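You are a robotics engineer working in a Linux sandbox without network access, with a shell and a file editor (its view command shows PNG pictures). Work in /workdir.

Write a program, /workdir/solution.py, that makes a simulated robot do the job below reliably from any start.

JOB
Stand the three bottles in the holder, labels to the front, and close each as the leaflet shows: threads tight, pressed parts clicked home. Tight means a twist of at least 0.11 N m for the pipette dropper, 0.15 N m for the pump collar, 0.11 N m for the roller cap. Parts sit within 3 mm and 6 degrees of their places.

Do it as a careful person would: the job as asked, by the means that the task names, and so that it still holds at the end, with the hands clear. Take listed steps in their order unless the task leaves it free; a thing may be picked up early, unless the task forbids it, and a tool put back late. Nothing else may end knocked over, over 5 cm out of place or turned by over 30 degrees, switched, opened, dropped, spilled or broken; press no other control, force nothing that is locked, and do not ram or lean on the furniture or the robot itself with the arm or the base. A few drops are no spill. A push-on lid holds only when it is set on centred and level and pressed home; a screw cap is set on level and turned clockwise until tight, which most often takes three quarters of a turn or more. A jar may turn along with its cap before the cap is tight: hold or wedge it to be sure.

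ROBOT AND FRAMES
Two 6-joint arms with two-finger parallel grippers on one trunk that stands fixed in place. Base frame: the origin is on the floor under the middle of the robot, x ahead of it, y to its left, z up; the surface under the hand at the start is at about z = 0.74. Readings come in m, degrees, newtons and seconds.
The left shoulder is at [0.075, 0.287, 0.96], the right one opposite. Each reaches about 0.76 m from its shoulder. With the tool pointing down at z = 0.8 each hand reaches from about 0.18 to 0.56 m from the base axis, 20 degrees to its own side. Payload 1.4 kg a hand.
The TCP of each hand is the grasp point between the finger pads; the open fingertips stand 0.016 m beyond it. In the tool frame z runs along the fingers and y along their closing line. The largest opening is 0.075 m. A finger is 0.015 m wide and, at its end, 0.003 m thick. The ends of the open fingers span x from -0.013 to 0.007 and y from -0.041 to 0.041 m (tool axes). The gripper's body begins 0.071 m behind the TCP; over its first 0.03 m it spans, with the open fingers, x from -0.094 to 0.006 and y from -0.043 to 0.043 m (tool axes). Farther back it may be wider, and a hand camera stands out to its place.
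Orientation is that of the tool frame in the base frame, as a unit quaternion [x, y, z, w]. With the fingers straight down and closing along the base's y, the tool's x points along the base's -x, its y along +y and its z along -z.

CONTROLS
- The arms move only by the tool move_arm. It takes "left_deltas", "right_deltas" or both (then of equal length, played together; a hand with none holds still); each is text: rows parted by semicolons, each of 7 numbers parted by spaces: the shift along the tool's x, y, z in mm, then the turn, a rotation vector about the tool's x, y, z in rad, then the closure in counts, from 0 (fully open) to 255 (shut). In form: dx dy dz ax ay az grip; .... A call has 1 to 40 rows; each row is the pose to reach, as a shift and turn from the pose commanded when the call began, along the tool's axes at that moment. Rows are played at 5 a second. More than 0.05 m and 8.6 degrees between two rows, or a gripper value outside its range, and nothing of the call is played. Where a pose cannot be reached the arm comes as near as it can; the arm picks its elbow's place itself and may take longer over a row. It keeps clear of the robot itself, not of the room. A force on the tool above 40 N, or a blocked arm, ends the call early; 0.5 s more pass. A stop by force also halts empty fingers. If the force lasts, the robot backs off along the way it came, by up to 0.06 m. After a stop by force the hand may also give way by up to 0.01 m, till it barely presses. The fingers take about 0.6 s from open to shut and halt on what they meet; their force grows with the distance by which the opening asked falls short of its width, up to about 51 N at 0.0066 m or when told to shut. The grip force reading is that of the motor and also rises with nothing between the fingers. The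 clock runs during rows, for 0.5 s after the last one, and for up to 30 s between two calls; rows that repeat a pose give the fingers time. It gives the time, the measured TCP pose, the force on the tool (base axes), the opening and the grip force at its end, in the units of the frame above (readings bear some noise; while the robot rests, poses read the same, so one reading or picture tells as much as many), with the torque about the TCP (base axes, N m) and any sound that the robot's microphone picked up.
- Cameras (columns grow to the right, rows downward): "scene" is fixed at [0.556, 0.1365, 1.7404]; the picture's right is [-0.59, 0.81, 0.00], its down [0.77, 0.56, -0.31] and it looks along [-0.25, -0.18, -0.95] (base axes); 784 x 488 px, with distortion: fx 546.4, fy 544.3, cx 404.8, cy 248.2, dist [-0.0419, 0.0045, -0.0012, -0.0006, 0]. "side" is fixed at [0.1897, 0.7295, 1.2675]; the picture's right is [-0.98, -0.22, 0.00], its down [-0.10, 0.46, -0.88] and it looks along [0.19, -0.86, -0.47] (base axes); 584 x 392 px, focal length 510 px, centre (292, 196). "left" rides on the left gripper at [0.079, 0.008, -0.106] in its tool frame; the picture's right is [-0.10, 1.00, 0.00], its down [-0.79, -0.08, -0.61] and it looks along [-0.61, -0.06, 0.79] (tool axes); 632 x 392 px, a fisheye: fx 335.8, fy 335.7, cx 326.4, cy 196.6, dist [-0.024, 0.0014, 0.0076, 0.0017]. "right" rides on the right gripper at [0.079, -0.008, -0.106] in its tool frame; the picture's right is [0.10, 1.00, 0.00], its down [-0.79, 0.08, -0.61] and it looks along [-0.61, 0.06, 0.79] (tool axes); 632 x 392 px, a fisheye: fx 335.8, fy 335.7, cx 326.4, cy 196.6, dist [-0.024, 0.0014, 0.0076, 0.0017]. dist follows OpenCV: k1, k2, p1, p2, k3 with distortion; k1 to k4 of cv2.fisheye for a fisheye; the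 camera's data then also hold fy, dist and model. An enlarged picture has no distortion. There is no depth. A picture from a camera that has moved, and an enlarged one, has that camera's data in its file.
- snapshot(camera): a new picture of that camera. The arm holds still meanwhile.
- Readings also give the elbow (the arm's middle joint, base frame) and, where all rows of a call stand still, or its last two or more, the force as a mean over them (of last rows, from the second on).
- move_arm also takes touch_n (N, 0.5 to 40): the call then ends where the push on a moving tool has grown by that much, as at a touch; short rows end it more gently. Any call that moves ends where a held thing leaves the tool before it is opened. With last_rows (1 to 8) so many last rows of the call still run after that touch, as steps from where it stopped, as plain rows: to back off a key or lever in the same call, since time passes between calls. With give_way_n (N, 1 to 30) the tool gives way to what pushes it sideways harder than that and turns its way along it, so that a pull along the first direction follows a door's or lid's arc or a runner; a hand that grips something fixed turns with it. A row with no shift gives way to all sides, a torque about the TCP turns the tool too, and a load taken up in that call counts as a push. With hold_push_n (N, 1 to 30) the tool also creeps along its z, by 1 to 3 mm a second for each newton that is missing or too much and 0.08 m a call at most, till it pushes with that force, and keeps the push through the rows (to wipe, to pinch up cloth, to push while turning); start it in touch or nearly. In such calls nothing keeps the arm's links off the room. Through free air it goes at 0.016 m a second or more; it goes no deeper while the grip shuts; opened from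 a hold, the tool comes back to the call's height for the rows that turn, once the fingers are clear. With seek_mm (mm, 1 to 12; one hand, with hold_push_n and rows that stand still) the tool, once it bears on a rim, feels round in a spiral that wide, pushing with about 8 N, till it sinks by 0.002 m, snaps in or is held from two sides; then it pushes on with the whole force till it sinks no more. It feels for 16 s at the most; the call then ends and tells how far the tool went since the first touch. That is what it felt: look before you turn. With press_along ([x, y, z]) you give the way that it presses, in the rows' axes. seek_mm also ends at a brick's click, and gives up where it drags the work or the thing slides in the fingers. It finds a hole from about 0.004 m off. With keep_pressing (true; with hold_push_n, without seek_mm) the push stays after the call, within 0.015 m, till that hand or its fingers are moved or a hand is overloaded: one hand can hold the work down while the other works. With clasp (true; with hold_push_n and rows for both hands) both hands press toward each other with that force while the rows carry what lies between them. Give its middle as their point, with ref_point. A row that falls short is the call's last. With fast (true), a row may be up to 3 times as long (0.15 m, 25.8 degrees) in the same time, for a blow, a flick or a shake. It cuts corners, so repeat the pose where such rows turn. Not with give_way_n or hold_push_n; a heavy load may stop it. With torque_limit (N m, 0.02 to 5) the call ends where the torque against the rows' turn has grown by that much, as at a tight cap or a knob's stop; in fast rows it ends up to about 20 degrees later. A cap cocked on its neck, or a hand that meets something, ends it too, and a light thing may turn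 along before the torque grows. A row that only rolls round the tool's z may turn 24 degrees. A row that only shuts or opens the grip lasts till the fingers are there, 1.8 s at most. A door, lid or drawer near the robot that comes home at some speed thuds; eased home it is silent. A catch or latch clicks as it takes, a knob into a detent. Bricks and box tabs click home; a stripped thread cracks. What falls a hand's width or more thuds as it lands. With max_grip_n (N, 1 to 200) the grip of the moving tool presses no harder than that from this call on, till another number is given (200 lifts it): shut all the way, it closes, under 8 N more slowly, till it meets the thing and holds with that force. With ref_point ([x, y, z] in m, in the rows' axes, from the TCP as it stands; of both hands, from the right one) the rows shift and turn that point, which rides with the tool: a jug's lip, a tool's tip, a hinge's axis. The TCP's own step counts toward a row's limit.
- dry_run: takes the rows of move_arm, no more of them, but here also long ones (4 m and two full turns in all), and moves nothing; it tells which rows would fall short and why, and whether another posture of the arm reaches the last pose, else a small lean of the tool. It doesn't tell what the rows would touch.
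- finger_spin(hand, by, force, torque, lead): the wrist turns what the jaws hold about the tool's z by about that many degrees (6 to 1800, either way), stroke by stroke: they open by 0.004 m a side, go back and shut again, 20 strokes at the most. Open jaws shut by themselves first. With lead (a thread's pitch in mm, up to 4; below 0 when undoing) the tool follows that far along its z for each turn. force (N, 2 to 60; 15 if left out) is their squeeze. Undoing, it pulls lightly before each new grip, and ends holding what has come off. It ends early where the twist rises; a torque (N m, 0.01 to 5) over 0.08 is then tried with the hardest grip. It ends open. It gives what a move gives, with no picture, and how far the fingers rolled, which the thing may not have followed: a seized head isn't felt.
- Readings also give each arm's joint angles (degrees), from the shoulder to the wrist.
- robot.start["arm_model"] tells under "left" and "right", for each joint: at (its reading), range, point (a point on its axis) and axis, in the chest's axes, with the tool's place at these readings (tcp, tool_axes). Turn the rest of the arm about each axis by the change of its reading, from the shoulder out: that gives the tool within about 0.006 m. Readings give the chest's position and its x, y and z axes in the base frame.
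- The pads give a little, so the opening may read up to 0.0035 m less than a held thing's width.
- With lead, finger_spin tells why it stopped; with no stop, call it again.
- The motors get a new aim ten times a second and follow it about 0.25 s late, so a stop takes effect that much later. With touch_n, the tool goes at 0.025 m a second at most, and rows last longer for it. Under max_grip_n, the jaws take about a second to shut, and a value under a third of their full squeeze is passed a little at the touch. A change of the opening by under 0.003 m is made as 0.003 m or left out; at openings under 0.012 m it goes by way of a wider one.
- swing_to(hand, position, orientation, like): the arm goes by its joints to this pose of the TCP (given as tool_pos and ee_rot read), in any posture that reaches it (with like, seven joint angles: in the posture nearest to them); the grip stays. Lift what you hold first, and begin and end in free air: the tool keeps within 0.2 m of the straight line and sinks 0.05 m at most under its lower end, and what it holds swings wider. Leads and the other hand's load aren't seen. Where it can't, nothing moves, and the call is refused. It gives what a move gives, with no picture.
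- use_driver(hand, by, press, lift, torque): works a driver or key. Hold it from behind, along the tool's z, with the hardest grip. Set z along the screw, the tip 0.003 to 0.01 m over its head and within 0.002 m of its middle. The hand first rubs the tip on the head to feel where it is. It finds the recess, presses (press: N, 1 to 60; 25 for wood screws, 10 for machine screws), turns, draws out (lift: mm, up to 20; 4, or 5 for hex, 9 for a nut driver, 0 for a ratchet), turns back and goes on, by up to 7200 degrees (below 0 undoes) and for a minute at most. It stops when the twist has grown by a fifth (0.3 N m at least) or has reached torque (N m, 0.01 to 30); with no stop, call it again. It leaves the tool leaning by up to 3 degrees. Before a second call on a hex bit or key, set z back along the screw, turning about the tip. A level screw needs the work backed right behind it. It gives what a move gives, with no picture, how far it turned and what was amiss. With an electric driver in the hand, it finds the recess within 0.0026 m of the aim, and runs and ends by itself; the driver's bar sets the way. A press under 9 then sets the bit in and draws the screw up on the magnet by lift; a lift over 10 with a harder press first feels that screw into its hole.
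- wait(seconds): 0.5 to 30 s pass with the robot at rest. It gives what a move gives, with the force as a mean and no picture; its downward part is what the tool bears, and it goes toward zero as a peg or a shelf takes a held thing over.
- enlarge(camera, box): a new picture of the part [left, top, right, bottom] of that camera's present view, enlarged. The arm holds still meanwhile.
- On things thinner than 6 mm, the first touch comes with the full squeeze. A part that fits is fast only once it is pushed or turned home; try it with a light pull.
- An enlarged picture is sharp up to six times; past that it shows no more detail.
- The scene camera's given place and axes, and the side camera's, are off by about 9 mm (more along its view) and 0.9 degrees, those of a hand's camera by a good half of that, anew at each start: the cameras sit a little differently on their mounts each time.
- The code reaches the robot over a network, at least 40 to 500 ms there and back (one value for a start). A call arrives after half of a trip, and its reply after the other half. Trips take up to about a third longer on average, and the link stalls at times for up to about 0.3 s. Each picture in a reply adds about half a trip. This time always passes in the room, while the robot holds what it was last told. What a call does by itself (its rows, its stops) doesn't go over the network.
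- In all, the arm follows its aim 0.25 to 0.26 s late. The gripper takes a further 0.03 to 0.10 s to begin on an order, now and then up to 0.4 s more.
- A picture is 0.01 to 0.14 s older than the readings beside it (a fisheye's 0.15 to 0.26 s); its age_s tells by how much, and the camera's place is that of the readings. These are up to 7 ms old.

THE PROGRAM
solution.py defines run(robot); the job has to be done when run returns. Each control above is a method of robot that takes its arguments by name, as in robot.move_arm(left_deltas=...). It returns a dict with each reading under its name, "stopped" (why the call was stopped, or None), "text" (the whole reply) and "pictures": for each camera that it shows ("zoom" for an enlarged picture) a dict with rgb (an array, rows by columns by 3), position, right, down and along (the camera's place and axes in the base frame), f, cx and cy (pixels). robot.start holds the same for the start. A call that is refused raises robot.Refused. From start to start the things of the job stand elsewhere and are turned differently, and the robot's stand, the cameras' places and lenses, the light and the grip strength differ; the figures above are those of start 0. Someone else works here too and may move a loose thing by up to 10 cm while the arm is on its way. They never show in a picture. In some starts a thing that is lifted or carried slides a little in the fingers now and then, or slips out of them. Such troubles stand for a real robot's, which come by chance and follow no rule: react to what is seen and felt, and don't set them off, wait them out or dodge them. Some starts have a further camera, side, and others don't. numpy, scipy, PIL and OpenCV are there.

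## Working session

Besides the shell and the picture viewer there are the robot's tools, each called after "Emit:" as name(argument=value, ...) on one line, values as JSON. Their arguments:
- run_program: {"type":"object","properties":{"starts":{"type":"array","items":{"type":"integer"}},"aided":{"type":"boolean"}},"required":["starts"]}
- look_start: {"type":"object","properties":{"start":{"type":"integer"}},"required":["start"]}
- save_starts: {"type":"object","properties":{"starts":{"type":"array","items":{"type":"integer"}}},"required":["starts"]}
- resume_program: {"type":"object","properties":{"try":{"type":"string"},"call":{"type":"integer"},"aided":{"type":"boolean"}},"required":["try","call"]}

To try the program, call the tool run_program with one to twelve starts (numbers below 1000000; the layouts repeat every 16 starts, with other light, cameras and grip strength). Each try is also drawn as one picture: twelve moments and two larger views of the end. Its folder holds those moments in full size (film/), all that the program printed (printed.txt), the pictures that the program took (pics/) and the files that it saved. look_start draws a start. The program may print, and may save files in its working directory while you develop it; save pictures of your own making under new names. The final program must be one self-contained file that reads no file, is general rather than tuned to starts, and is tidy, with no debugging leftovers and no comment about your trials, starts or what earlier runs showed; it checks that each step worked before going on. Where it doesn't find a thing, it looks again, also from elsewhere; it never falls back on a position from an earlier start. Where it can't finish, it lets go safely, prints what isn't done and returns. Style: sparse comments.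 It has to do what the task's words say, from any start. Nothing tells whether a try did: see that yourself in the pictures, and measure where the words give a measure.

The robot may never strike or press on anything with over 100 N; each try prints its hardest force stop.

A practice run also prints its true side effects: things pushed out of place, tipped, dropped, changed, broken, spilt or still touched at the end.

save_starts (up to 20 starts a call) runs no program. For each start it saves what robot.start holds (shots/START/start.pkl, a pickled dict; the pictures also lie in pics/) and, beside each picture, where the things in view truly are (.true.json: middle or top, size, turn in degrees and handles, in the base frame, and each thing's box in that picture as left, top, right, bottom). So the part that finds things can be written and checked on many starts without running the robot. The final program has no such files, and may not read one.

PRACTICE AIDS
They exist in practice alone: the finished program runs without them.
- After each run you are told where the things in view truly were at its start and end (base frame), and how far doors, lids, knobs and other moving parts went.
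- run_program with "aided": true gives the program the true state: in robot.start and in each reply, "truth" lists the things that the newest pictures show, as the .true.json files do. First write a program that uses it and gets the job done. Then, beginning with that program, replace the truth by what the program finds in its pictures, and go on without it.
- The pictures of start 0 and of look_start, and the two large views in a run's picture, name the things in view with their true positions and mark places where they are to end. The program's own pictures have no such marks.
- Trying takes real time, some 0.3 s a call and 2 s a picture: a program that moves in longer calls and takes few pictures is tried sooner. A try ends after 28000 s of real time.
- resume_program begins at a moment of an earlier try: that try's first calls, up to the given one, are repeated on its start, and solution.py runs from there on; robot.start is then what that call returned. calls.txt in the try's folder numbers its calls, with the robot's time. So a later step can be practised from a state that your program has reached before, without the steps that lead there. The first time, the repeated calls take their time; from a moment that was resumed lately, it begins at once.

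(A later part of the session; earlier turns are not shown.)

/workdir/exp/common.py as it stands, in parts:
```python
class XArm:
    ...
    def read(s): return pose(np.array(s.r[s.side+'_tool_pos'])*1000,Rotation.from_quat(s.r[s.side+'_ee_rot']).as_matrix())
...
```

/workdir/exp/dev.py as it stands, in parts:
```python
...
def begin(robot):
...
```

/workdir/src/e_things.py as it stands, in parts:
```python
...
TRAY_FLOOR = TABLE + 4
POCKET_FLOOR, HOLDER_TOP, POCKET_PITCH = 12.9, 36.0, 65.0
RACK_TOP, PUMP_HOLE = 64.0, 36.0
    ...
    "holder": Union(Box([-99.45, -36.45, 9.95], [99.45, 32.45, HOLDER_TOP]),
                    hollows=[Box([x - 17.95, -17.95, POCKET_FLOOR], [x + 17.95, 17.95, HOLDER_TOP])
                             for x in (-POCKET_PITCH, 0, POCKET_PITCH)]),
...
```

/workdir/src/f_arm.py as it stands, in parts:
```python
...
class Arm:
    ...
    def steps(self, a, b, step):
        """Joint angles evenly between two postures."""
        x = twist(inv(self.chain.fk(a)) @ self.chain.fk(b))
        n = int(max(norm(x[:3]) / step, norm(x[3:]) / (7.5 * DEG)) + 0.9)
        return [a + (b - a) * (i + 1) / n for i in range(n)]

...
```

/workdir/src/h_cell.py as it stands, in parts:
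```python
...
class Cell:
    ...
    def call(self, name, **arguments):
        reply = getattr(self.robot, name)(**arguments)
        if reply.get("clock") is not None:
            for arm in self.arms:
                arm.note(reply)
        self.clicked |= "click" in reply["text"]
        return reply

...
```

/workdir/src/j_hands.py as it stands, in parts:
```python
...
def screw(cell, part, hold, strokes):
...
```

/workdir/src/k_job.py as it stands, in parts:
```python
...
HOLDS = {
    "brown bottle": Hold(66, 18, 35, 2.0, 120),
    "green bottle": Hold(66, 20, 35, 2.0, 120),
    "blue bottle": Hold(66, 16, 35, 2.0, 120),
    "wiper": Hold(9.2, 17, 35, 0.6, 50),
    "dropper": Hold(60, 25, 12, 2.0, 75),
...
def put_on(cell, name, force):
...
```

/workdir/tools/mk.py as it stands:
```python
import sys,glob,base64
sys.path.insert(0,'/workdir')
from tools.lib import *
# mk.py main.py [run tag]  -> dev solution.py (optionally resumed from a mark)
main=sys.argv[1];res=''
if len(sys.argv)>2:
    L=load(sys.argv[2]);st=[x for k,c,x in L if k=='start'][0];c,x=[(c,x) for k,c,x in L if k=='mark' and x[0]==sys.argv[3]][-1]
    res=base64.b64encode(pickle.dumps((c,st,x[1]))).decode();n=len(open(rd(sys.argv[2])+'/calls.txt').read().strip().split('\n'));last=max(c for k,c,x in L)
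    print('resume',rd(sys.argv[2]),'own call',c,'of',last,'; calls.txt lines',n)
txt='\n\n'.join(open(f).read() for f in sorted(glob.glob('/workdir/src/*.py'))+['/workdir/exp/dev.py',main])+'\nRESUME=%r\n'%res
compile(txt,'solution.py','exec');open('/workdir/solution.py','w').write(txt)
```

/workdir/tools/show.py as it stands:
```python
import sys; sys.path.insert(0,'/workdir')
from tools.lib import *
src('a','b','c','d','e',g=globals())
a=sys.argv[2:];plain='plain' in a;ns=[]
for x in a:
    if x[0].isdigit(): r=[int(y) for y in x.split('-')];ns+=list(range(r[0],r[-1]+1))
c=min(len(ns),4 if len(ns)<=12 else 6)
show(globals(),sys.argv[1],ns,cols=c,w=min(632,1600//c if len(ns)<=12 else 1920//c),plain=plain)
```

Emit:
run_program(starts=[13], aided=true)

```text
start 13: the program ran to its end; ended at 342 s after 172 calls; force stops 0; side effects: none; picture: runs/011_start13/film.png
truly, at the start (base frame, m): capping holder middle [0.417, -0.061, 0.758], turned -34.0 degrees; dropper show bottle middle [0.506, 0.154, 0.781], turned -90.0 degrees; spray show bottle middle [0.437, 0.238, 0.781], turned -90.0 degrees; roller show bottle middle [0.512, 0.238, 0.781], turned -90.0 degrees; spray pump middle [0.494, -0.302, 0.789], turned -86.0 degrees; neck wiper middle [0.421, -0.221, 0.75], turned -86.0 degrees; pipette dropper middle [0.345, -0.335, 0.756], turned -32.0 degrees; pump collar middle [0.428, -0.321, 0.751], turned -86.0 degrees; spray button middle [0.352, -0.276, 0.751], turned -86.0 degrees; spray cover middle [0.37, 0.239, 0.767], turned -90.0 degrees; roller ball middle [0.424, -0.271, 0.755], turned -86.0 degrees; roller cap middle [0.391, 0.154, 0.759], turned -90.0 degrees; show bottle tray middle [0.441, 0.196, 0.745], turned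 -90.0 degrees; closure tray middle [0.419, -0.272, 0.774], turned -86.0 degrees; show bottle leaflet middle [0.728, 0.009, 0.873], turned -85.0 degrees
truly, at the end (base frame, m): capping holder middle [0.417, -0.061, 0.758], turned -34.0 degrees; dropper show bottle middle [0.366, -0.022, 0.791], turned -34.0 degrees; spray show bottle middle [0.419, -0.057, 0.791], turned -34.0 degrees; roller show bottle middle [0.472, -0.094, 0.791], turned -35.0 degrees; spray pump middle [0.494, -0.302, 0.789], turned -86.0 degrees; neck wiper middle [0.366, -0.022, 0.827], turned -44.0 degrees; pipette dropper middle [0.345, -0.335, 0.756], turned -32.0 degrees; pump collar middle [0.428, -0.321, 0.751], turned -86.0 degrees; spray button middle [0.352, -0.276, 0.751], turned -86.0 degrees; spray cover middle [0.37, 0.239, 0.767], turned -90.0 degrees; roller ball middle [0.472, -0.094, 0.831], turned -65.0 degrees; roller cap middle [0.391, 0.154, 0.759], turned -90.0 degrees; closure tray middle [0.419, -0.272, 0.774], turned -86.0 degrees; show bottle leaflet middle [0.728, 0.009, 0.873], turned -85.0 degrees; show bottle tray middle [0.441, 0.196, 0.745], turned -90.0 degrees
```

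```bash
cd /workdir && ls runs | tail -3 && grep -v "fit holder\| pic \|settle" runs/011_start13/log.txt | cut -c1-200 | tail -150
```

```text
009_start13
010_start13
011_start13
[44] ===== brown bottle t=95 real 196
[44] PLAN brown bottle 0.313 left lean 15.000 spin 30.000 turn 0.000
[46]   fit brown bottle ok sup 0.72 n 258 surprise 1.8 [ 0.84 -0.29  1.07 -0.24 -0.65 -0.8 ] size 0.00%
[46]  close in [ 5.84 -2.46 25.43] 26.103
[49]   fit brown bottle ok sup 0.68 n 396 surprise 2.4 [ 0.53 -1.1   2.11  0.02 -0.06 -0.04] size 0.48%
[49]  close in [ 1.52 -1.9  -1.43] -0.968
[51]   fit brown bottle ok sup 0.68 n 394 surprise 2.0 [ 1.08 -0.71  0.89 -0.03 -0.2   0.19] size 0.85%
[51]  close in [ 0.85 -0.93 -0.78] -0.531
[52]  gripped 17.200
[54]   fit brown bottle ok sup 0.79 n 396 surprise 1.2 [-0.62 -1.26  0.12 -0.96  0.09  1.11] size 0.96%
[54] ===== held brown bottle t=115 real 235
[58]   fit brown bottle ok sup 0.70 n 337 surprise 0.8 [ 0.12  0.04 -0.14  0.01  0.03 -0.09] size 1.02%
[58]  line up [-2.34 -2.9  -0.  ] gap 10.567 tilt [-0.72 -1.35 -0.57] <brown  [366 -28 785 860] y-35 t1> <holder [417 -61 740 776] y-34 t0>
[60]   fit brown bottle ok sup 0.72 n 338 surprise 0.6 [ 0.04 -0.03 -0.08 -0.03  0.02 -0.05] size 0.97%
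[60]  line up [-0.91  0.98 -0.  ] gap 10.419 tilt [ 0.22 -1.26 -0.43] <brown  [367 -24 785 860] y-34 t1> <holder [417 -61 740 776] y-34 t0>
[62]   fit brown bottle ok sup 0.73 n 339 surprise 0.4 [ 0.03 -0.   -0.04 -0.02  0.01 -0.03] size 0.96%
[62]  line up [ 0.31  0.01 -0.  ] gap 10.480 tilt [ 0.32 -1.51 -0.44] <brown  [368 -25 785 860] y-34 t1> <holder [417 -61 740 776] y-34 t0>
[63]  swung in [-0.91  0.53 15.19] entry 23.100 [-3.7  5.9  0.1] lag [ 0.01  1.09 -0.24  0.32 -0.08 -0.03]
[64]   fit brown bottle ok sup 0.69 n 292 surprise 0.5 [-0.    0.03 -0.04  0.01  0.03 -0.03] size 0.96%
[64]  seen [ 0.11  0.33 16.  ] <brown  [366 -23 766 841] y-34 t1> <holder [417 -61 740 776] y-34 t0>
[64] ===== in brown bottle t=135 real 282
[65]  down [-0.35  0.75  2.83] [-0.2  1.8  3.4] <brown  [366 -23 754 829] y-34 t1> <holder [417 -61 740 776] y-34 t0>
[68]   fit brown bottle ok sup 0.72 n 243 surprise 1.3 [-0.29 -0.82 -0.56 -0.76 -0.37 -0.36] size 1.02%
[68]  left brown bottle [-0.69 -0.01  1.84] [-0.05 -0.02 -0.71]
[68]  seated [0.3  0.44 0.02] size 1.73%
[68]  true <brown  [366 -22 754 828] y-34 t0> <holder [417 -61 740 776] y-34 t0>
[68] ===== blue bottle t=140 real 293
[68] PLAN blue bottle 1.539 left lean 28.000 spin 10.000 turn 0.000
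[70]   fit blue bottle ok sup 0.74 n 239 surprise 1.3 [-0.43  0.32  1.82  0.29  0.2   0.1 ] size 0.00%
[70]  close in [10.01 -3.02 23.48] 25.427
[73]   fit blue bottle ok sup 0.64 n 383 surprise 2.5 [-0.11 -0.54  1.83 -0.19 -0.08  0.42] size 0.49%
[73]  close in [ 0.08 -2.23 -1.02] -0.829
[75]   fit blue bottle ok sup 0.65 n 379 surprise 1.2 [ 0.16 -0.01  0.24  0.14  0.09  0.05] size 0.78%
[75]  close in [ 1.51 -1.78  1.57] 2.122
[77]   fit blue bottle ok sup 0.66 n 384 surprise 0.8 [-0.35  0.13  0.19  0.11  0.12 -0.  ] size 0.76%
[77]  close in [ 1.01 -1.52  1.05] 1.419
[78]  gripped 15.000
[80]   fit blue bottle ok sup 0.65 n 399 surprise 1.4 [-0.33 -1.29 -0.47 -1.31  0.47  0.04] size 0.75%
[80] ===== held blue bottle t=166 real 341
[85]   fit blue bottle ok sup 0.71 n 333 surprise 1.4 [ 0.19 -0.02  0.05  0.06 -0.17 -0.04] size 0.79%
[85]  line up [-2.54  1.12 -0.  ] gap 2.648 tilt [-0.15 -0.08 -0.18] <blue b [470 -94 779 853] y-35 t0> <holder [417 -61 740 776] y-34 t0>
[87]   fit blue bottle ok sup 0.68 n 338 surprise 1.1 [-0.14  0.03 -0.05  0.03  0.06 -0.  ] size 0.80%
[87]  line up [-1.41  0.51  0.  ] gap 7.818 tilt [-0.12 -0.69 -0.08] <blue b [472 -95 784 858] y-35 t1> <holder [417 -61 740 776] y-34 t0>
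[89]   fit blue bottle ok sup 0.68 n 337 surprise 1.2 [-0.1   0.07 -0.06  0.05  0.06 -0.03] size 0.79%
[89]  line up [-0.84  0.57 -0.  ] gap 8.206 tilt [ 0.02 -0.78 -0.12] <blue b [473 -95 784 859] y-35 t1> <holder [417 -61 740 776] y-34 t0>
[91]   fit blue bottle ok sup 0.67 n 337 surprise 1.6 [-0.12  0.1  -0.09  0.05  0.07 -0.03] size 0.78%
[91]  line up [-0.98  0.45 -0.  ] gap 8.522 tilt [ 0.01 -0.73 -0.17] <blue b [473 -95 784 859] y-35 t1> <holder [417 -61 740 776] y-34 t0>
[93]   fit blue bottle ok sup 0.66 n 336 surprise 1.5 [-0.08  0.13 -0.05  0.05  0.03 -0.03] size 0.78%
[93]  line up [-0.52  0.61 -0.  ] gap 8.962 tilt [ 0.19 -0.77 -0.12] <blue b [473 -95 785 860] y-35 t1> <holder [417 -61 740 776] y-34 t0>
[94]  swung in [-1.41  0.49 18.74] entry 23.100 [-1.6  3.1  1.6] lag [ 0.    1.46 -0.52 -0.02 -0.02 -0.01]
[95]   fit blue bottle ok sup 0.70 n 307 surprise 1.8 [ 0.03  0.16  0.03  0.1  -0.02 -0.07] size 0.75%
[95]  seen [-0.42  0.24 19.78] <blue b [472 -94 773 847] y-35 t0> <holder [417 -61 740 776] y-34 t0>
[95] ===== in blue bottle t=204 real 439
[96]  down [-1.86 -0.14  0.65] [ 3.9 -3.9  4.3] <blue b [472 -94 754 829] y-35 t1> <holder [417 -61 740 776] y-34 t0>
[99]   fit blue bottle ok sup 0.66 n 255 surprise 1.9 [ 1.03  1.63  0.6   0.7  -0.16 -0.32] size 0.70%
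[99]  left blue bottle [-0.46  1.48  0.9 ] [ 1.08  0.15 -0.47]
[99]  seated [0.21 1.58 0.01] size 1.18%
[99]  true <blue b [472 -94 754 828] y-35 t0> <holder [417 -61 740 776] y-34 t0>
[99] ===== wiper t=209 real 455
[99] PLAN wiper 0.843 right lean 22.000 spin 90.000 turn -10.000
[102]   fit wiper ok sup 0.73 n 380 surprise 2.3 [ 1.2  -5.29  2.06 -0.02 -0.73 -0.03] size 0.00%
[102]  close in [ 8.44 -2.19 16.27] 18.264
[105]   fit wiper ok sup 0.61 n 578 surprise 1.4 [ 0.59 -1.84  0.08 -0.24 -0.29  0.01] size 1.07%
[105]  close in [ 2.26 -0.36 -0.91] 0.036
[107]   fit wiper ok sup 0.60 n 565 surprise 0.6 [ 0.67 -0.42 -0.15 -0.06 -0.14 -0.05] size 1.11%
[107]  close in [ 1.42 -0.44  0.3 ] 0.827
[109]   fit wiper ok sup 0.60 n 571 surprise 1.0 [ 1.    0.03 -0.06 -0.01 -0.19 -0.08] size 1.10%
[109]  close in [ 1.5  -0.29  0.4 ] 0.942
[111]   fit wiper ok sup 0.57 n 572 surprise 0.4 [ 0.37 -0.34 -0.13 -0.07 -0.08 -0.03] size 1.10%
[112]  gripped 16.000
[114]   fit wiper ok sup 0.62 n 493 surprise 0.7 [ 0.13 -0.18  0.11 -0.12  0.31 -0.  ] size 1.13%
[114] ===== held wiper t=247 real 534
[116]   fit brown bottle ok sup 0.67 n 236 surprise 2.5 [ 0.02  0.58 -0.06  0.02 -0.24 -0.31] size 1.49%
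[118]   fit wiper ok sup 0.60 n 383 surprise 0.5 [-0.01 -0.1   0.07 -0.07  0.02  0.  ] size 1.51%
[118]   fit brown bottle ok sup 0.60 n 424 surprise 2.5 [0.37 1.79 0.4  0.17 0.38 0.07] size 1.41%
[118]  line up [-0.23 -1.07 -0.  ] gap 7.992 tilt [ 0.97 -0.43 -0.39] <wiper [369 -20 834 848] y-45 t1> <brown  [366 -22 754 828] y-34 t0>
[120]   fit wiper ok sup 0.60 n 381 surprise 0.5 [ 0.01 -0.06 -0.   -0.05 -0.01 -0.  ] size 1.61%
[120]   fit brown bottle ok sup 0.59 n 420 surprise 1.5 [-0.57  0.04  0.34 -0.03  0.13  0.16] size 1.35%
[120]  line up [-0.06 -0.29 -0.  ] gap 8.504 tilt [ 1.16 -0.37 -0.36] <wiper [369 -19 834 848] y-45 t1> <brown  [366 -22 754 828] y-34 t0>
[121]  swung in [-0.59  1.73  9.35] entry 8.300 [-5.8 -5.2  5.8] lag [-0.17  2.47  0.01  0.13  0.05  0.17]
[122]   fit wiper ok sup 0.60 n 381 surprise 1.8 [-0.02 -0.04  0.13  0.23  0.02  0.  ] size 1.63%
[122]   fit brown bottle ok sup 0.59 n 433 surprise 2.3 [-1.16  0.71 -0.49 -0.04  0.17  0.15] size 1.36%
[122]  seen [0.35 0.89 9.64] <wiper [368 -20 828 841] y-45 t2> <brown  [366 -22 754 828] y-34 t1>
[122]  resting [0.5  2.16 8.54] size 2.48%
[124]   fit wiper ok sup 0.60 n 389 surprise 1.8 [-0.01 -0.05  0.13  0.22  0.05 -0.  ] size 2.48%
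[124]   fit brown bottle ok sup 0.60 n 437 surprise 2.5 [ 1.16 -0.57  1.08 -0.02 -0.08 -0.05] size 1.20%
[124]  line up [-0.62  0.79 -0.  ] gap 10.998 tilt [1.64 0.33 0.13] <wiper [368 -19 837 851] y-44 t3> <brown  [366 -22 754 828] y-34 t0>
[126]   fit wiper ok sup 0.61 n 380 surprise 1.8 [-0.06 -0.02  0.13  0.19  0.02 -0.  ] size 2.53%
[126]   fit brown bottle ok sup 0.61 n 427 surprise 0.4 [-0.53 -0.03  0.05  0.01  0.13  0.03] size 1.29%
[126]  line up [0.11 1.09 0.  ] gap 10.863 tilt [1.83 0.15 0.08] <wiper [369 -19 838 852] y-44 t3> <brown  [366 -22 754 828] y-34 t0>
[128]   fit wiper ok sup 0.60 n 390 surprise 1.5 [-0.04 -0.02  0.09  0.16  0.03 -0.  ] size 2.72%
[128]   fit brown bottle ok sup 0.60 n 430 surprise 0.5 [-0.17  0.19  0.17  0.03  0.02  0.04] size 1.33%
[128]  line up [-0.87 -0.53  0.  ] gap 10.553 tilt [1.46 0.03 0.03] <wiper [368 -20 837 851] y-44 t2> <brown  [366 -22 754 828] y-34 t0>
[130]   fit wiper ok sup 0.62 n 387 surprise 1.2 [-0.02 -0.02  0.06  0.13  0.02 -0.  ] size 2.88%
[130]   fit brown bottle ok sup 0.61 n 429 surprise 1.0 [-1.1   0.15 -0.15  0.    0.11  0.12] size 1.35%
[130]  line up [-0.1   0.51  0.  ] gap 10.763 tilt [ 1.76 -0.04  0.05] <wiper [368 -20 838 852] y-44 t3> <brown  [366 -22 754 828] y-34 t0>
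[131]  swung in [-0.83  0.61  7.3 ] entry 8.300 [-5.2 -5.   4.4] lag [-0.04  2.29 -0.18  0.07 -0.05  0.11]
[132]   fit wiper ok sup 0.58 n 387 surprise 1.7 [-0.06  0.03  0.06  0.18 -0.01 -0.  ] size 3.00%
[132]   fit brown bottle ok sup 0.62 n 422 surprise 1.6 [-0.25 -0.17 -0.73 -0.15 -0.03 -0.03] size 1.40%
[132]  seen [-0.21  0.48  7.67] <wiper [366 -22 827 840] y-44 t1> <brown  [366 -22 754 828] y-34 t0>
[132]  resting [-0.22  0.32  7.81] size 3.14%
[132] ===== in wiper t=282 real 618
[134]  press 12 [ 2.2  2.7 13.2] [-1.21  0.31  1.22] False
[135]  press 16 [ 1.2  2.1 16.3] [-1.66 -0.47  0.41] False
[136]  press 20 [ 2.4  2.1 20. ] [-3.5  -1.32 -1.21] False
[137]  press 24 [-2.2 -0.2 21.4] [-4.99 -2.48 -3.05] False
[138]   TEXT ['heard: snap']
[138]  press 28 [-1.2  1.5 24.1] [-6.35 -3.3  -6.78] False
[139]  press 32 [ 2.   3.5 27.2] [-7.33 -3.37 -8.85] False
[140]  down [-0.74  0.98  1.73] [0.3 0.6 2.7] <wiper [366 -22 820 833] y-44 t1> <brown  [366 -22 754 828] y-34 t0>
[143]   fit brown bottle ok sup 0.60 n 376 surprise 2.1 [-0.18  0.9   1.61  0.16 -0.17  0.26] size 1.41%
[143]   fit wiper ok sup 0.75 n 377 surprise 0.7 [ 0.48 -0.24  0.27 -0.17 -0.37 -0.03] size 3.14%
[143]  left wiper [0.01 0.18 1.01] [ -0.1   -0.04 -10.17]
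[143]  true <wiper [366 -22 820 833] y-44 t0> <brown  [366 -22 754 828] y-34 t0>
[143] ===== ball t=295 real 659
[143] PLAN ball 0.803 right lean 22.000 spin 90.000 turn -30.000
[145]   fit ball ok sup 0.74 n 394 surprise 2.0 [ 3.47 -3.73  1.28 -0.07 -0.58 -0.15] size 0.00%
[145]  close in [12.8  -0.09 25.77] 28.697
[148]   fit ball ok sup 0.61 n 601 surprise 1.8 [ 0.16 -1.65  0.6  -0.3  -0.18  0.01] size 0.96%
[148]  close in [ 3.53  0.96 -0.36] 1.034
[150]   fit ball ok sup 0.53 n 601 surprise 0.9 [ 0.27 -0.86 -0.17 -0.19 -0.15 -0.01] size 1.20%
[150]  close in [-0.3   0.07 -0.65] -0.716
[151]  gripped 14.000
[153]   fit ball ok sup 0.59 n 490 surprise 0.7 [-0.01  0.35  0.29 -0.29  0.11  0.  ] size 1.25%
[153] ===== held ball t=315 real 697
[155]   fit blue bottle ok sup 0.70 n 213 surprise 2.9 [-0.26 -0.2  -0.29 -0.41 -0.04 -0.45] size 1.05%
[157]   fit ball ok sup 0.59 n 384 surprise 0.3 [ 0.    0.03 -0.03 -0.01  0.04  0.  ] size 1.24%
[157]   fit blue bottle ok sup 0.54 n 439 surprise 3.2 [ 2.4  -0.09  0.17 -0.22 -0.41 -0.74] size 0.98%
[157]  line up [-0.8   0.91 -0.  ] gap 8.663 tilt [1.09 0.39 0.63] <ball [475 -92 835 858] y-64 t2> <blue b [472 -94 754 828] y-35 t0>
[159]   fit ball ok sup 0.60 n 386 surprise 0.3 [ 0.01  0.02 -0.03 -0.01  0.03  0.  ] size 1.33%
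[159]   fit blue bottle ok sup 0.54 n 432 surprise 1.7 [-0.36 -0.54  0.2  -0.22 -0.07 -0.11] size 0.92%
[159]  line up [ 0.03  0.04 -0.  ] gap 8.872 tilt [1.27 0.09 0.62] <ball [475 -93 835 858] y-65 t2> <blue b [472 -94 754 828] y-35 t0>
[160]  swung in [-1.21 -0.99  2.11] entry 8.300 [-4.9 -1.3  2.7] lag [-0.05  1.56 -0.2   0.16 -0.14  0.09]
[161]   fit ball ok sup 0.54 n 335 surprise 0.3 [-0.02 -0.01  0.02 -0.01  0.02 -0.  ] size 1.37%
[161]   fit blue bottle ok sup 0.68 n 368 surprise 1.8 [-0.91 -0.85 -0.29 -0.19  0.01  0.11] size 0.93%
[161]  seen [-0.19 -0.57  2.47] <ball [472 -94 821 843] y-65 t1> <blue b [472 -94 754 828] y-35 t0>
[161] ===== in ball t=329 real 730
[163]  press 12 [ 1.9  1.8 10.4] [-0.97 -0.08  0.7 ] False
[164]  press 16 [ 0.8  0.3 14.6] [-1.8   0.01 -0.45] False
[165]   TEXT ['heard: snap']
[165]  press 20 [ 0.5  0.4 18.3] [-3.21  0.04 -2.43] False
[166]  press 24 [-0.7  0.8 20.7] [-4.91 -0.94 -4.49] False
[167]  press 28 [ 0.1  0.8 24.5] [-6.02 -1.35 -6.66] False
[168]  press 32 [ 0.7  1.  27.4] [ -7.39  -1.49 -10.59] False
[169]  down [-0.1  -0.15  1.77] [-2.4 -0.7  1. ] <ball [472 -94 820 842] y-65 t1> <blue b [472 -94 754 828] y-35 t0>
[172]   fit blue bottle ok sup 0.68 n 386 surprise 2.4 [-0.12 -0.69  0.9  -0.36 -0.15  0.07] size 0.94%
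[172]   fit ball ok sup 0.70 n 376 surprise 0.7 [-0.06 -0.18  0.46 -0.14 -0.45  0.  ] size 1.27%
[172]  left ball [-0.19 -0.48  1.84] [ -0.35  -0.05 -29.75]
[172]  true <ball [472 -94 820 842] y-65 t0> <blue b [472 -94 754 828] y-35 t0>
[172] ===== end t=341 real 773
```

```bash
cd /workdir && cat > tools/ed.py <<'E'
def sub(f,a,b,n=1):
    f='/workdir/'+f;s=open(f).read();assert s.count(a)>=1,(f,a);open(f,'w').write(s.replace(a,b) if n==0 else s.replace(a,b,n))
def cut(f,a,b,new):
    f='/workdir/'+f;s=open(f).read();i=s.index(a);j=s.index(b,i+1) if b else len(s);open(f,'w').write(s[:i]+new+s[j:])
E
python3 - <<'E'
import sys;sys.path.insert(0,'/workdir')
from tools.ed import *
sub('src/h_cell.py','"click" in reply["text"]','any(word in reply["text"] for word in ("snap", "click"))')
sub('src/e_things.py','POCKET_FLOOR, HOLDER_TOP, POCKET_PITCH = 12.9,','POCKET_FLOOR, HOLDER_TOP, POCKET_PITCH = 14.0,')
sub('src/e_things.py','-17.95, POCKET_FLOOR]','-17.95, POCKET_FLOOR - 1.1]')
E
cat > exp/m1.py <<'E'
def run(robot):
    c=begin(robot)
    steps(c,('pump',lambda:put_on(c,'pump',0)),('collar',lambda:put_on(c,'collar',0)),('cap',lambda:put_on(c,'cap',0)),('screw cap',lambda:screw(c,c.things['cap'],HOLDS['cap'],4)))
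E
python3 tools/mk.py exp/m1.py 11 end; tail -2 runs/011_start13/calls.txt
```

```text
resume /workdir/runs/011_start13 own call 172 of 172 ; calls.txt lines 172
171 341.4 s move_arm
172 341.6 s enlarge
```

Emit:
resume_program(try="runs/011_start13", call=172, aided=true)

```text
start 13: the program ran to its end; ended at 588 s after 126 calls; force stops 0; side effects: none; picture: runs/012_start13/film.png
truly, at the start (base frame, m): capping holder middle [0.417, -0.061, 0.758], turned -34.0 degrees; dropper show bottle middle [0.506, 0.154, 0.781], turned -90.0 degrees; spray show bottle middle [0.437, 0.238, 0.781], turned -90.0 degrees; roller show bottle middle [0.512, 0.238, 0.781], turned -90.0 degrees; spray pump middle [0.494, -0.302, 0.789], turned -86.0 degrees; neck wiper middle [0.421, -0.221, 0.75], turned -86.0 degrees; pipette dropper middle [0.345, -0.335, 0.756], turned -32.0 degrees; pump collar middle [0.428, -0.321, 0.751], turned -86.0 degrees; spray button middle [0.352, -0.276, 0.751], turned -86.0 degrees; spray cover middle [0.37, 0.239, 0.767], turned -90.0 degrees; roller ball middle [0.424, -0.271, 0.755], turned -86.0 degrees; roller cap middle [0.391, 0.154, 0.759], turned -90.0 degrees; show bottle tray middle [0.441, 0.196, 0.745], turned -90.0 degrees; closure tray middle [0.419, -0.272, 0.774], turned -86.0 degrees; show bottle leaflet middle [0.728, 0.009, 0.873], turned -85.0 degrees
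truly, at the end (base frame, m): capping holder middle [0.417, -0.061, 0.758], turned -34.0 degrees; dropper show bottle middle [0.366, -0.022, 0.791], turned -34.0 degrees; spray show bottle middle [0.419, -0.057, 0.791], turned -34.0 degrees; roller show bottle middle [0.473, -0.094, 0.791], turned -35.0 degrees; spray pump middle [0.419, -0.058, 0.81], turned -54.0 degrees; neck wiper middle [0.366, -0.022, 0.827], turned -44.0 degrees; pipette dropper middle [0.345, -0.335, 0.756], turned -31.0 degrees; pump collar middle [0.419, -0.057, 0.833], turned -43.0 degrees; spray button middle [0.352, -0.276, 0.751], turned -86.0 degrees; spray cover middle [0.37, 0.239, 0.767], turned -90.0 degrees; roller ball middle [0.473, -0.094, 0.831], turned -65.0 degrees; roller cap middle [0.473, -0.094, 0.833], turned 8.0 degrees; closure tray middle [0.419, -0.272, 0.774], turned -86.0 degrees; show bottle leaflet middle [0.728, 0.009, 0.873], turned -85.0 degrees; show bottle tray middle [0.441, 0.196, 0.745], turned -90.0 degrees
```

```bash
cd /workdir && grep -v "fit holder\| pic \|settle" runs/012_start13/log.txt | cut -c1-230; cat runs/012_start13/printed.txt
```

```text
[0] ===== pump t=0 real 0
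[0] PLAN pump 1.915 right lean 8.000 spin 90.000 turn -20.000
[2]   fit pump ok sup 0.62 n 270 surprise 1.8 [ 1.79 -1.82 -2.04 -0.02 -0.08 -0.08] size 0.00%
[2]  close in [ 5.74  1.24 33.3 ] 33.784
[5]   fit pump ok sup 0.73 n 492 surprise 1.1 [ 0.9   0.13  0.88  0.06 -0.29 -0.04] size -0.61%
[5]  close in [-2.14 -0.73 -2.74] -2.997
[7]   fit pump ok sup 0.72 n 487 surprise 0.8 [ 0.65 -0.22  0.25  0.01 -0.13 -0.03] size -0.53%
[7]  close in [ 0.15 -0.51 -0.82] -0.792
[8]  gripped 12.000
[10]   fit pump ok sup 0.56 n 619 surprise 0.9 [-0.03  0.01 -0.5  -0.42 -0.23  0.  ] size -0.47%
[10] ===== held pump t=362 real 35
[12]   fit green bottle ok sup 0.64 n 246 surprise 2.0 [-0.15  0.13 -0.16  0.   -0.28 -0.04] size 0.95%
[14]   fit pump ok sup 0.59 n 341 surprise 1.9 [-0.08 -0.02  0.06 -0.04  0.21 -0.  ] size -0.48%
[14]   fit green bottle ok sup 0.59 n 459 surprise 1.9 [ 1.89 -0.61 -0.14  0.15 -0.37 -0.14] size 0.90%
[14]  line up [ 0.21 -0.02 -0.  ] gap 11.207 tilt [ 1.53  0.31 -0.03] <pump [421 -56 836 916] y-54 t2> <green  [419 -57 754 828] y-34 t0>
[15]  swung in [-1.44 -1.47 49.47] entry 58 [-3.8 -3.4 -0.5] lag [-0.14  1.19 -0.27  0.31 -0.13  0.09]
[16]   fit pump ok sup 0.52 n 465 surprise 1.3 [-0.07  0.02  0.   -0.02  0.12  0.  ] size -0.64%
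[16]   fit green bottle ok sup 0.60 n 420 surprise 2.4 [-1.27  0.42  0.84  0.18  0.27  0.38] size 0.92%
[16]  seen [-0.26 -2.06 48.99] <pump [418 -59 818 897] y-54 t1> <green  [419 -57 754 828] y-34 t0>
[16] ===== in pump t=370 real 53
[17]  down [-0.83 -1.32  0.9 ] [1.3 1.5 2.8] <pump [419 -59 770 849] y-54 t0> <green  [419 -58 754 828] y-34 t0>
[20]   fit green bottle ok sup 0.61 n 362 surprise 1.5 [-0.01  0.39 -0.09  0.04 -0.09 -0.39] size 0.96%
[20]   fit pump ok sup 0.64 n 367 surprise 1.3 [ 0.13 -0.18  1.34  0.66  0.08 -0.  ] size -0.65%
[20]  left pump [-0.49 -0.89  2.07] [ -0.2    0.38 -20.11]
[20]  true <pump [419 -58 770 849] y-54 t0> <green  [419 -57 754 828] y-34 t0>
[20] ===== collar t=377 real 66
[20] PLAN collar 0.706 right lean 22.000 spin 90.000 turn -10.000
[22]   fit collar ok sup 0.71 n 391 surprise 1.7 [ 2.12 -2.85  1.93 -0.03 -0.33 -0.11] size 0.00%
[22]  close in [ 7.76  0.48 23.32] 24.527
[25]   fit collar ok sup 0.72 n 564 surprise 1.8 [-0.41 -1.59  0.46 -0.27 -0.14  0.03] size 1.21%
[25]  close in [ 2.63  2.08 -0.37] 0.677
[27]   fit collar ok sup 0.73 n 564 surprise 1.0 [ 0.87 -0.62  0.14 -0.13 -0.18 -0.08] size 1.45%
[27]  close in [1.88 0.02 0.1 ] 0.816
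[29]   fit collar ok sup 0.73 n 567 surprise 0.9 [ 0.56 -0.34  0.24 -0.07 -0.12 -0.05] size 1.52%
[29]  close in [-0.3  -0.48 -0.1 ] -0.203
[30]  gripped 25.800
[32]   fit collar ok sup 0.71 n 516 surprise 0.5 [ 0.07 -0.49  0.09 -0.12  0.08 -0.  ] size 1.59%
[32] ===== held collar t=402 real 108
[34]   fit green bottle ok sup 0.74 n 192 surprise 1.9 [-0.02  0.23  0.08 -0.04  0.01 -0.15] size 0.91%
[36]   fit collar ok sup 0.67 n 394 surprise 0.2 [-0.   -0.06  0.04 -0.    0.01 -0.  ] size 1.63%
[36]   fit green bottle ok sup 0.69 n 202 surprise 1.6 [ 1.49  1.02  0.79  0.1  -0.13 -0.31] size 0.88%
[36]  line up [-0.98 -2.05  0.  ] gap 23.838 tilt [ 2.86 -0.8   0.25] <collar [424 -55 852 869] y-44 t3> <green  [419 -57 754 828] y-34 t0>
[38]   fit collar ok sup 0.69 n 391 surprise 0.3 [-0.01 -0.04  0.05 -0.    0.01 -0.  ] size 1.66%
[38]   fit green bottle ok sup 0.68 n 217 surprise 1.4 [-0.2  -0.29  0.06 -0.19  0.12 -0.03] size 0.87%
[38]  line up [-0.97 -0.51  0.  ] gap 24.071 tilt [ 3.23 -0.65  0.48] <collar [424 -54 852 869] y-43 t4> <green  [419 -57 754 828] y-34 t0>
[40]   fit collar ok sup 0.69 n 391 surprise 0.2 [-0.   -0.01  0.03  0.    0.   -0.  ] size 1.69%
[40]   fit green bottle ok sup 0.68 n 214 surprise 1.3 [-0.1  -0.14 -0.02 -0.17  0.08 -0.06] size 0.84%
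[40]  line up [-0.69 -0.47  0.  ] gap 24.241 tilt [ 3.37 -0.75  0.5 ] <collar [424 -54 853 869] y-43 t4> <green  [419 -57 754 828] y-34 t0>
[42]   fit collar ok sup 0.70 n 389 surprise 0.3 [-0.01 -0.01  0.03  0.   -0.01 -0.  ] size 1.71%
[42]   fit green bottle ok sup 0.69 n 210 surprise 1.8 [-1.02  0.06 -0.13 -0.12  0.23 -0.16] size 0.82%
[42]  line up [-0.04  0.59  0.  ] gap 24.778 tilt [ 3.7  -0.95  0.75] <collar [425 -53 853 870] y-43 t4> <green  [419 -57 754 828] y-34 t0>
[44]   fit collar ok sup 0.68 n 388 surprise 0.3 [-0.01 -0.01  0.03  0.01  0.   -0.  ] size 1.73%
[44]   fit green bottle ok sup 0.69 n 216 surprise 1.2 [-0.35 -0.32 -0.18 -0.17  0.03 -0.1 ] size 0.79%
[44]  line up [-0.06 -0.02 -0.  ] gap 24.816 tilt [ 3.7  -1.07  0.77] <collar [425 -53 853 870] y-43 t4> <green  [419 -57 754 828] y-34 t0>
[45]  swung in [-1.14 -0.06  7.7 ] entry 12 [-3.8 -3.4  3.5] lag [-0.13  1.79 -0.25  0.26  0.06  0.19]
[46]   fit collar ok sup 0.74 n 318 surprise 0.4 [-0.03 -0.01  0.01 -0.03  0.02 -0.  ] size 1.74%
[46]   fit green bottle ok sup 0.77 n 217 surprise 2.3 [-0.54  0.64 -1.04  0.01  0.04  0.33] size 0.78%
[46]  seen [-0.26 -0.9   8.37] <collar [419 -57 825 840] y-43 t0> <green  [419 -57 754 828] y-34 t0>
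[46] ===== in collar t=434 real 183
[47]  down [-0.5  -0.39  8.34] [-0.7  0.7  7.3] <collar [420 -57 825 840] y-43 t0> <green  [419 -57 754 828] y-34 t0>
[50]   fit green bottle ok sup 0.73 n 276 surprise 0.9 [-0.04 -0.39  0.48 -0.08 -0.04 -0.01] size 0.76%
[50]   fit collar ok sup 0.73 n 378 surprise 0.8 [ 0.28 -0.32  0.2  -0.22  0.31 -0.01] size 1.80%
[50]  left collar [-0.22 -0.68  8.48] [-0.2   0.23 -9.69]
[50]  true <collar [419 -57 825 840] y-43 t0> <green  [419 -57 754 828] y-34 t0>
[50] ===== cap t=438 real 197
[50] PLAN cap 0.348 right lean 22.000 spin 140.000 turn -80.000
[52]   fit cap ok sup 0.69 n 321 surprise 1.6 [-1.4  -0.77  3.17 -0.17  0.34  0.06] size 0.00%
[52]  close in [10.07 -4.56 30.81] 32.323
[55]   fit cap ok sup 0.66 n 473 surprise 2.2 [-1.33 -0.66  2.62 -0.02  0.25  0.1 ] size 0.80%
[55]  close in [-9.81  0.72 -5.48] -8.595
[58]   fit cap ok sup 0.69 n 471 surprise 0.6 [-0.63 -0.59  0.16 -0.1   0.12  0.05] size 0.95%
[58]  close in [ 2.11 -0.    0.24] 1.023
[60]   fit cap ok sup 0.63 n 474 surprise 1.1 [-0.6  -0.65  0.53 -0.03  0.08  0.08] size 0.95%
[60]  close in [-2.39 -0.11 -0.89] -1.709
[62]   fit cap ok sup 0.64 n 474 surprise 0.7 [-0.5   0.08  0.68  0.04  0.09  0.02] size 0.98%
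[63]  gripped 23.900
[65]   fit cap ok sup 0.62 n 428 surprise 0.5 [-0.31  0.31  0.11  0.04 -0.03 -0.  ] size 1.01%
[65] ===== held cap t=470 real 254
[67]   fit blue bottle ok sup 0.72 n 180 surprise 3.1 [-0.32  0.02 -0.7  -0.04 -0.05  0.05] size 0.71%
[69]   fit cap ok sup 0.64 n 346 surprise 0.2 [-0.03  0.01 -0.01  0.01 -0.01  0.  ] size 1.08%
[69]   fit blue bottle ok sup 0.72 n 299 surprise 2.8 [-1.86 -0.46 -1.47 -0.31  0.04  0.23] size 0.62%
[69]  line up [ 1.65 -2.92  0.  ] gap 11.146 tilt [ 1.08  1.31 -0.18] <cap [476 -96 846 878] y-115 t2> <blue b [472 -94 754 828] y-35 t0>
[71]   fit cap ok sup 0.63 n 343 surprise 0.6 [-0.02 -0.    0.06  0.   -0.    0.  ] size 1.08%
[71]   fit blue bottle ok sup 0.74 n 305 surprise 2.0 [ 0.73  0.24  0.85 -0.03 -0.22  0.07] size 0.56%
[71]  line up [ 0.45 -0.05  0.  ] gap 11.224 tilt [0.33 2.04 0.13] <cap [475 -93 846 878] y-115 t2> <blue b [472 -94 754 828] y-35 t0>
[73]   fit cap ok sup 0.65 n 344 surprise 0.2 [-0.02 -0.    0.01 -0.01  0.    0.  ] size 1.04%
[73]   fit blue bottle ok sup 0.76 n 297 surprise 0.8 [ 0.52 -0.25  0.2  -0.08 -0.11 -0.01] size 0.59%
[73]  line up [-0.06  0.4  -0.  ] gap 11.204 tilt [0.15 2.16 0.19] <cap [474 -93 846 878] y-115 t2> <blue b [472 -94 754 828] y-35 t0>
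[74]  swung in [-1.32 -1.08 14.31] entry 20 [-2.4  0.   2.1] lag [ 0.02  1.49 -0.21  0.13 -0.06  0.08]
[75]   fit cap ok sup 0.65 n 340 surprise 0.2 [ 0.01 -0.01 -0.01 -0.02  0.   -0.  ] size 1.03%
[75]   fit blue bottle ok sup 0.84 n 253 surprise 1.5 [-0.12 -0.88 -1.05 -0.13  0.08 -0.01] size 0.60%
[75]  seen [-0.94 -0.62 14.75] <cap [471 -94 830 862] y-115 t1> <blue b [472 -94 754 828] y-35 t0>
[75] ===== in cap t=490 real 306
[76]  down [0.49 0.74 6.43] [-0.7 -0.5  4.5] <cap [473 -94 822 854] y-115 t1> <blue b [472 -94 754 828] y-34 t1>
[79]   fit blue bottle ok sup 0.87 n 233 surprise 3.9 [-0.17 -0.33  0.93 -0.04 -0.03  0.93] size 0.59%
[79]   fit cap ok sup 0.65 n 378 surprise 1.3 [ 0.51 -0.8   0.24  0.32 -0.99  0.01] size 1.08%
[79]  left cap [-0.08  0.19  6.4 ] [ -0.37   0.19 -80.26]
[79]  true <cap [472 -94 823 854] y-115 t0> <blue b [472 -94 754 828] y-34 t0>
[79] ===== screw cap t=495 real 321
[79] STROKES cap 2.390 right [  8. 220. 150.]
[81]   fit blue bottle ok sup 0.73 n 220 surprise 2.5 [ 0.92  0.63 -0.71 -0.21 -0.69  0.54] size 0.63%
[81]   fit cap ok sup 0.69 n 312 surprise 2.0 [-0.11 -0.1  -0.74  0.11  0.08 -0.01] size 1.06%
[81]  close in [ 4.69 -0.86 26.32] 26.738
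[84]   fit cap ok sup 0.68 n 501 surprise 1.2 [ 0.67  0.96  0.64  0.39 -0.09 -0.04] size 0.93%
[84]   fit blue bottle ok sup 0.72 n 273 surprise 1.3 [ 0.23 -0.13  0.36  0.02 -0.11  0.13] size 0.59%
[84]  close in [-1.16 -2.25 -3.46] -3.547
[86]   fit cap ok sup 0.71 n 497 surprise 1.1 [ 0.91  0.78  0.01  0.13 -0.13 -0.04] size 0.90%
[86]   fit blue bottle ok sup 0.76 n 273 surprise 1.8 [-0.42  0.05 -0.21  0.03  0.13  0.07] size 0.59%
[86]  close in [-0.35 -1.19  0.83] 0.778
[88]  turn 0 -38.669 lag [-0.02 -0.09 -0.14 -0.09  0.03 -1.91] [-9.1 -4.8  2.1] [0.04 0.17 0.09] 23.300 <cap [472 -93 822 854] y-154 t1> <holder [417 -61 740 776] y-34 t0>
[89]  turn 0 -79.468 lag [-0.06 -0.33  0.27 -0.3  -0.23 -1.95] [-5.3 -2.6  2.2] [0.04 0.17 0.09] 23.300 <cap [472 -93 822 853] y166 t1> <holder [417 -61 740 776] y-34 t0>
[90]  turn 0 -113.527 lag [-0.09  0.18 -0.49  0.35 -0.33 -1.93] [7.  3.6 1.2] [0.17 0.01 0.11] 23.300 <cap [472 -93 822 853] y132 t1> <holder [417 -61 740 776] y-34 t0>
[91]  turn 0 -147.644 lag [-0.09 -0.07 -0.08  0.21 -0.31 -1.9 ] [9.2 5.2 2.3] [ 0.16 -0.01  0.09] 23.200 <cap [472 -93 821 853] y97 t1> <holder [417 -61 740 776] y-34 t0>
[94]   fit blue bottle ok sup 0.75 n 299 surprise 2.4 [-0.4   1.12  0.25  0.06 -0.04 -0.64] size 0.58%
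[94]   fit cap ok sup 0.63 n 493 surprise 1.2 [-0.06  0.19 -1.03  0.24 -0.01 -0.  ] size 0.98%
[94]  height [ 0.25  0.35 68.09]
[94]  close in [-1.81 -2.44  1.26] 1.002
[96]   fit cap ok sup 0.66 n 501 surprise 2.1 [ 1.3   1.57 -0.37  0.17 -0.21 -0.06] size 0.98%
[96]   fit blue bottle ok sup 0.75 n 268 surprise 3.6 [-0.15  0.09  0.09  0.05  0.1  -0.67] size 0.58%
[96]  close in [ 0.2  -2.12 -0.01] 0.047
[98]   fit cap ok sup 0.71 n 501 surprise 1.3 [ 0.2   1.1  -0.03  0.09 -0.04 -0.03] size 0.99%
[98]   fit blue bottle ok sup 0.69 n 280 surprise 1.8 [-0.14  0.05  0.03  0.01  0.08 -0.31] size 0.59%
[98]  close in [ 0.2   0.37 -0.17] -0.138
[100]  turn 1 -40.098 lag [-0.01 -0.28  0.08 -0.46 -0.03 -1.98] [-8.2 -3.2  1.6] [-0.01  0.09  0.08] 23.200 <cap [473 -94 821 852] y57 t0> <holder [417 -61 740 776] y-34 t0>
[101]  turn 1 -81.000 lag [-0.06 -0.28  0.04 -0.46 -0.16 -1.97] [-11.5  -5.1   0.5] [0.   0.05 0.13] 23.200 <cap [473 -94 821 852] y16 t0> <holder [417 -61 740 776] y-34 t0>
[102]  turn 1 -115.153 lag [-0.1  -0.3   0.32 -0.74 -0.26 -1.87] [9.9 5.8 2. ] [0.11 0.03 0.08] 23.200 <cap [472 -94 820 851] y-18 t0> <holder [417 -61 740 776] y-34 t0>
[103]  turn 1 -149.214 lag [-0.07  0.12 -0.48  0.12 -0.46 -1.92] [9.1 4.9 3.5] [0.1  0.06 0.09] 23.200 <cap [472 -94 820 851] y-52 t1> <holder [417 -61 740 776] y-34 t0>
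[106]   fit blue bottle ok sup 0.76 n 301 surprise 1.6 [ 0.02  0.81  0.71  0.03 -0.11 -0.34] size 0.59%
[106]   fit cap ok sup 0.62 n 499 surprise 1.3 [-0.13  0.04 -1.27  0.07  0.16  0.  ] size 1.00%
[106]  height [ 0.33  0.39 66.91]
[106]  close in [-1.84 -1.49  1.41] 1.155
[108]   fit cap ok sup 0.69 n 500 surprise 2.0 [ 1.47  0.95 -0.85  0.04 -0.32 -0.05] size 0.99%
[108]   fit blue bottle ok sup 0.62 n 275 surprise 2.8 [-0.56  0.46 -0.55  0.03  0.34  0.25] size 0.59%
[108]  close in [-0.36 -0.17  0.85] 0.784
[110]  turn 2 -38.912 lag [-0.08 -0.14 -0.12 -0.1   0.01 -2.02] [-8.7 -5.1  0.4] [0.04 0.18 0.07] 23.300 <cap [472 -94 820 851] y-93 t0> <holder [417 -61 740 776] y-34 t0>
[111]  turn 2 -79.845 lag [ 0.07 -0.31  0.12 -0.13 -0.4  -2.11] [-7.1 -2.9  1.3] [0.02 0.16 0.09] 23.300 <cap [473 -94 819 850] y-134 t0> <holder [417 -61 740 776] y-34 t0>
[112]  turn 2 -114.091 lag [-0.08 -0.05 -0.11  0.04 -0.17 -1.83] [9.4 5.  2.3] [0.12 0.06 0.07] 23.300 <cap [472 -93 819 850] y-168 t0> <holder [417 -61 740 776] y-34 t0>
[113]  turn 2 -148.129 lag [-0.1   0.12 -0.49  0.51 -0.07 -1.87] [7.1 4.4 0.8] [0.13 0.02 0.08] 23.300 <cap [472 -94 819 850] y158 t1> <holder [417 -61 740 776] y-34 t0>
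[116]   fit blue bottle ok sup 0.75 n 310 surprise 1.0 [-0.48  1.33  0.54  0.14 -0.    0.04] size 0.59%
[116]   fit cap ok sup 0.56 n 491 surprise 1.6 [-0.19  0.14 -1.46  0.16  0.2   0.  ] size 0.98%
[116]  height [ 0.57  0.34 65.9 ]
[116]  close in [-1.96 -2.96  0.87] 0.608
[118]   fit cap ok sup 0.60 n 497 surprise 1.8 [ 1.39  0.86 -0.68  0.03 -0.33 -0.05] size 0.97%
[118]   fit blue bottle ok sup 0.65 n 283 surprise 2.7 [ 0.44  0.02  0.45 -0.12 -0.04  0.1 ] size 0.59%
[118]  close in [ 0.04 -0.56 -1.  ] -0.986
[120]  turn 3 -38.955 lag [ 0.03 -0.06 -0.22 -0.06 -0.16 -1.93] [-6.6 -2.8  1.9] [0.   0.2  0.09] 23.200 <cap [472 -94 818 850] y118 t1> <holder [417 -61 740 776] y-34 t0>
[121]  turn 3 -79.907 lag [-0.03 -0.26  0.01 -0.19 -0.29 -1.81] [-9.3 -4.6  2.3] [0.01 0.16 0.08] 23.200 <cap [472 -93 818 849] y77 t1> <holder [417 -61 740 776] y-34 t0>
[122]  turn 3 -114.682 lag [ 0.01  0.01 -0.2  -0.02 -0.28 -1.16] [9.4 4.1 2.3] [0.13 0.01 0.13] 23.200 <cap [472 -93 818 849] y42 t1> <holder [417 -61 740 776] y-34 t0>
[123]  turn 3 -147.923 lag [-0.04  0.19 -0.55  0.45 -0.3  -1.96] [8.8 4.6 2.1] [ 0.15 -0.01  0.05] 23.200 <cap [472 -93 817 849] y9 t1> <holder [417 -61 740 776] y-34 t0>
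[125]   fit blue bottle ok sup 0.86 n 220 surprise 3.6 [ 0.12  0.62  0.53 -0.45 -0.16 -0.57] size 0.60%
[125]   fit cap ok sup 0.58 n 501 surprise 2.6 [ 0.11 -0.76 -1.34 -0.59 -0.66 -0.01] size 0.96%
[125]  height [-0.1  -0.04 64.25]
[126] ===== end t=588 real 539
```

```bash
cd /workdir && wc -l runs/012_start13/calls.txt && sed -n '1,2p;171,175p;297,299p' runs/012_start13/calls.txt | cut -c1-80; python3 tools/show.py 12 4 8 9 14 21 22 32 42
```

```text
298 runs/012_start13/calls.txt
1 0.8 s swing_to
2 4.9 s move_arm
171 341.4 s move_arm
172 341.6 s enlarge
173 344.8 s move_arm
174 345.0 s enlarge
175 347.2 s move_arm
297 585.9 s enlarge
298 587.9 s move_arm
```

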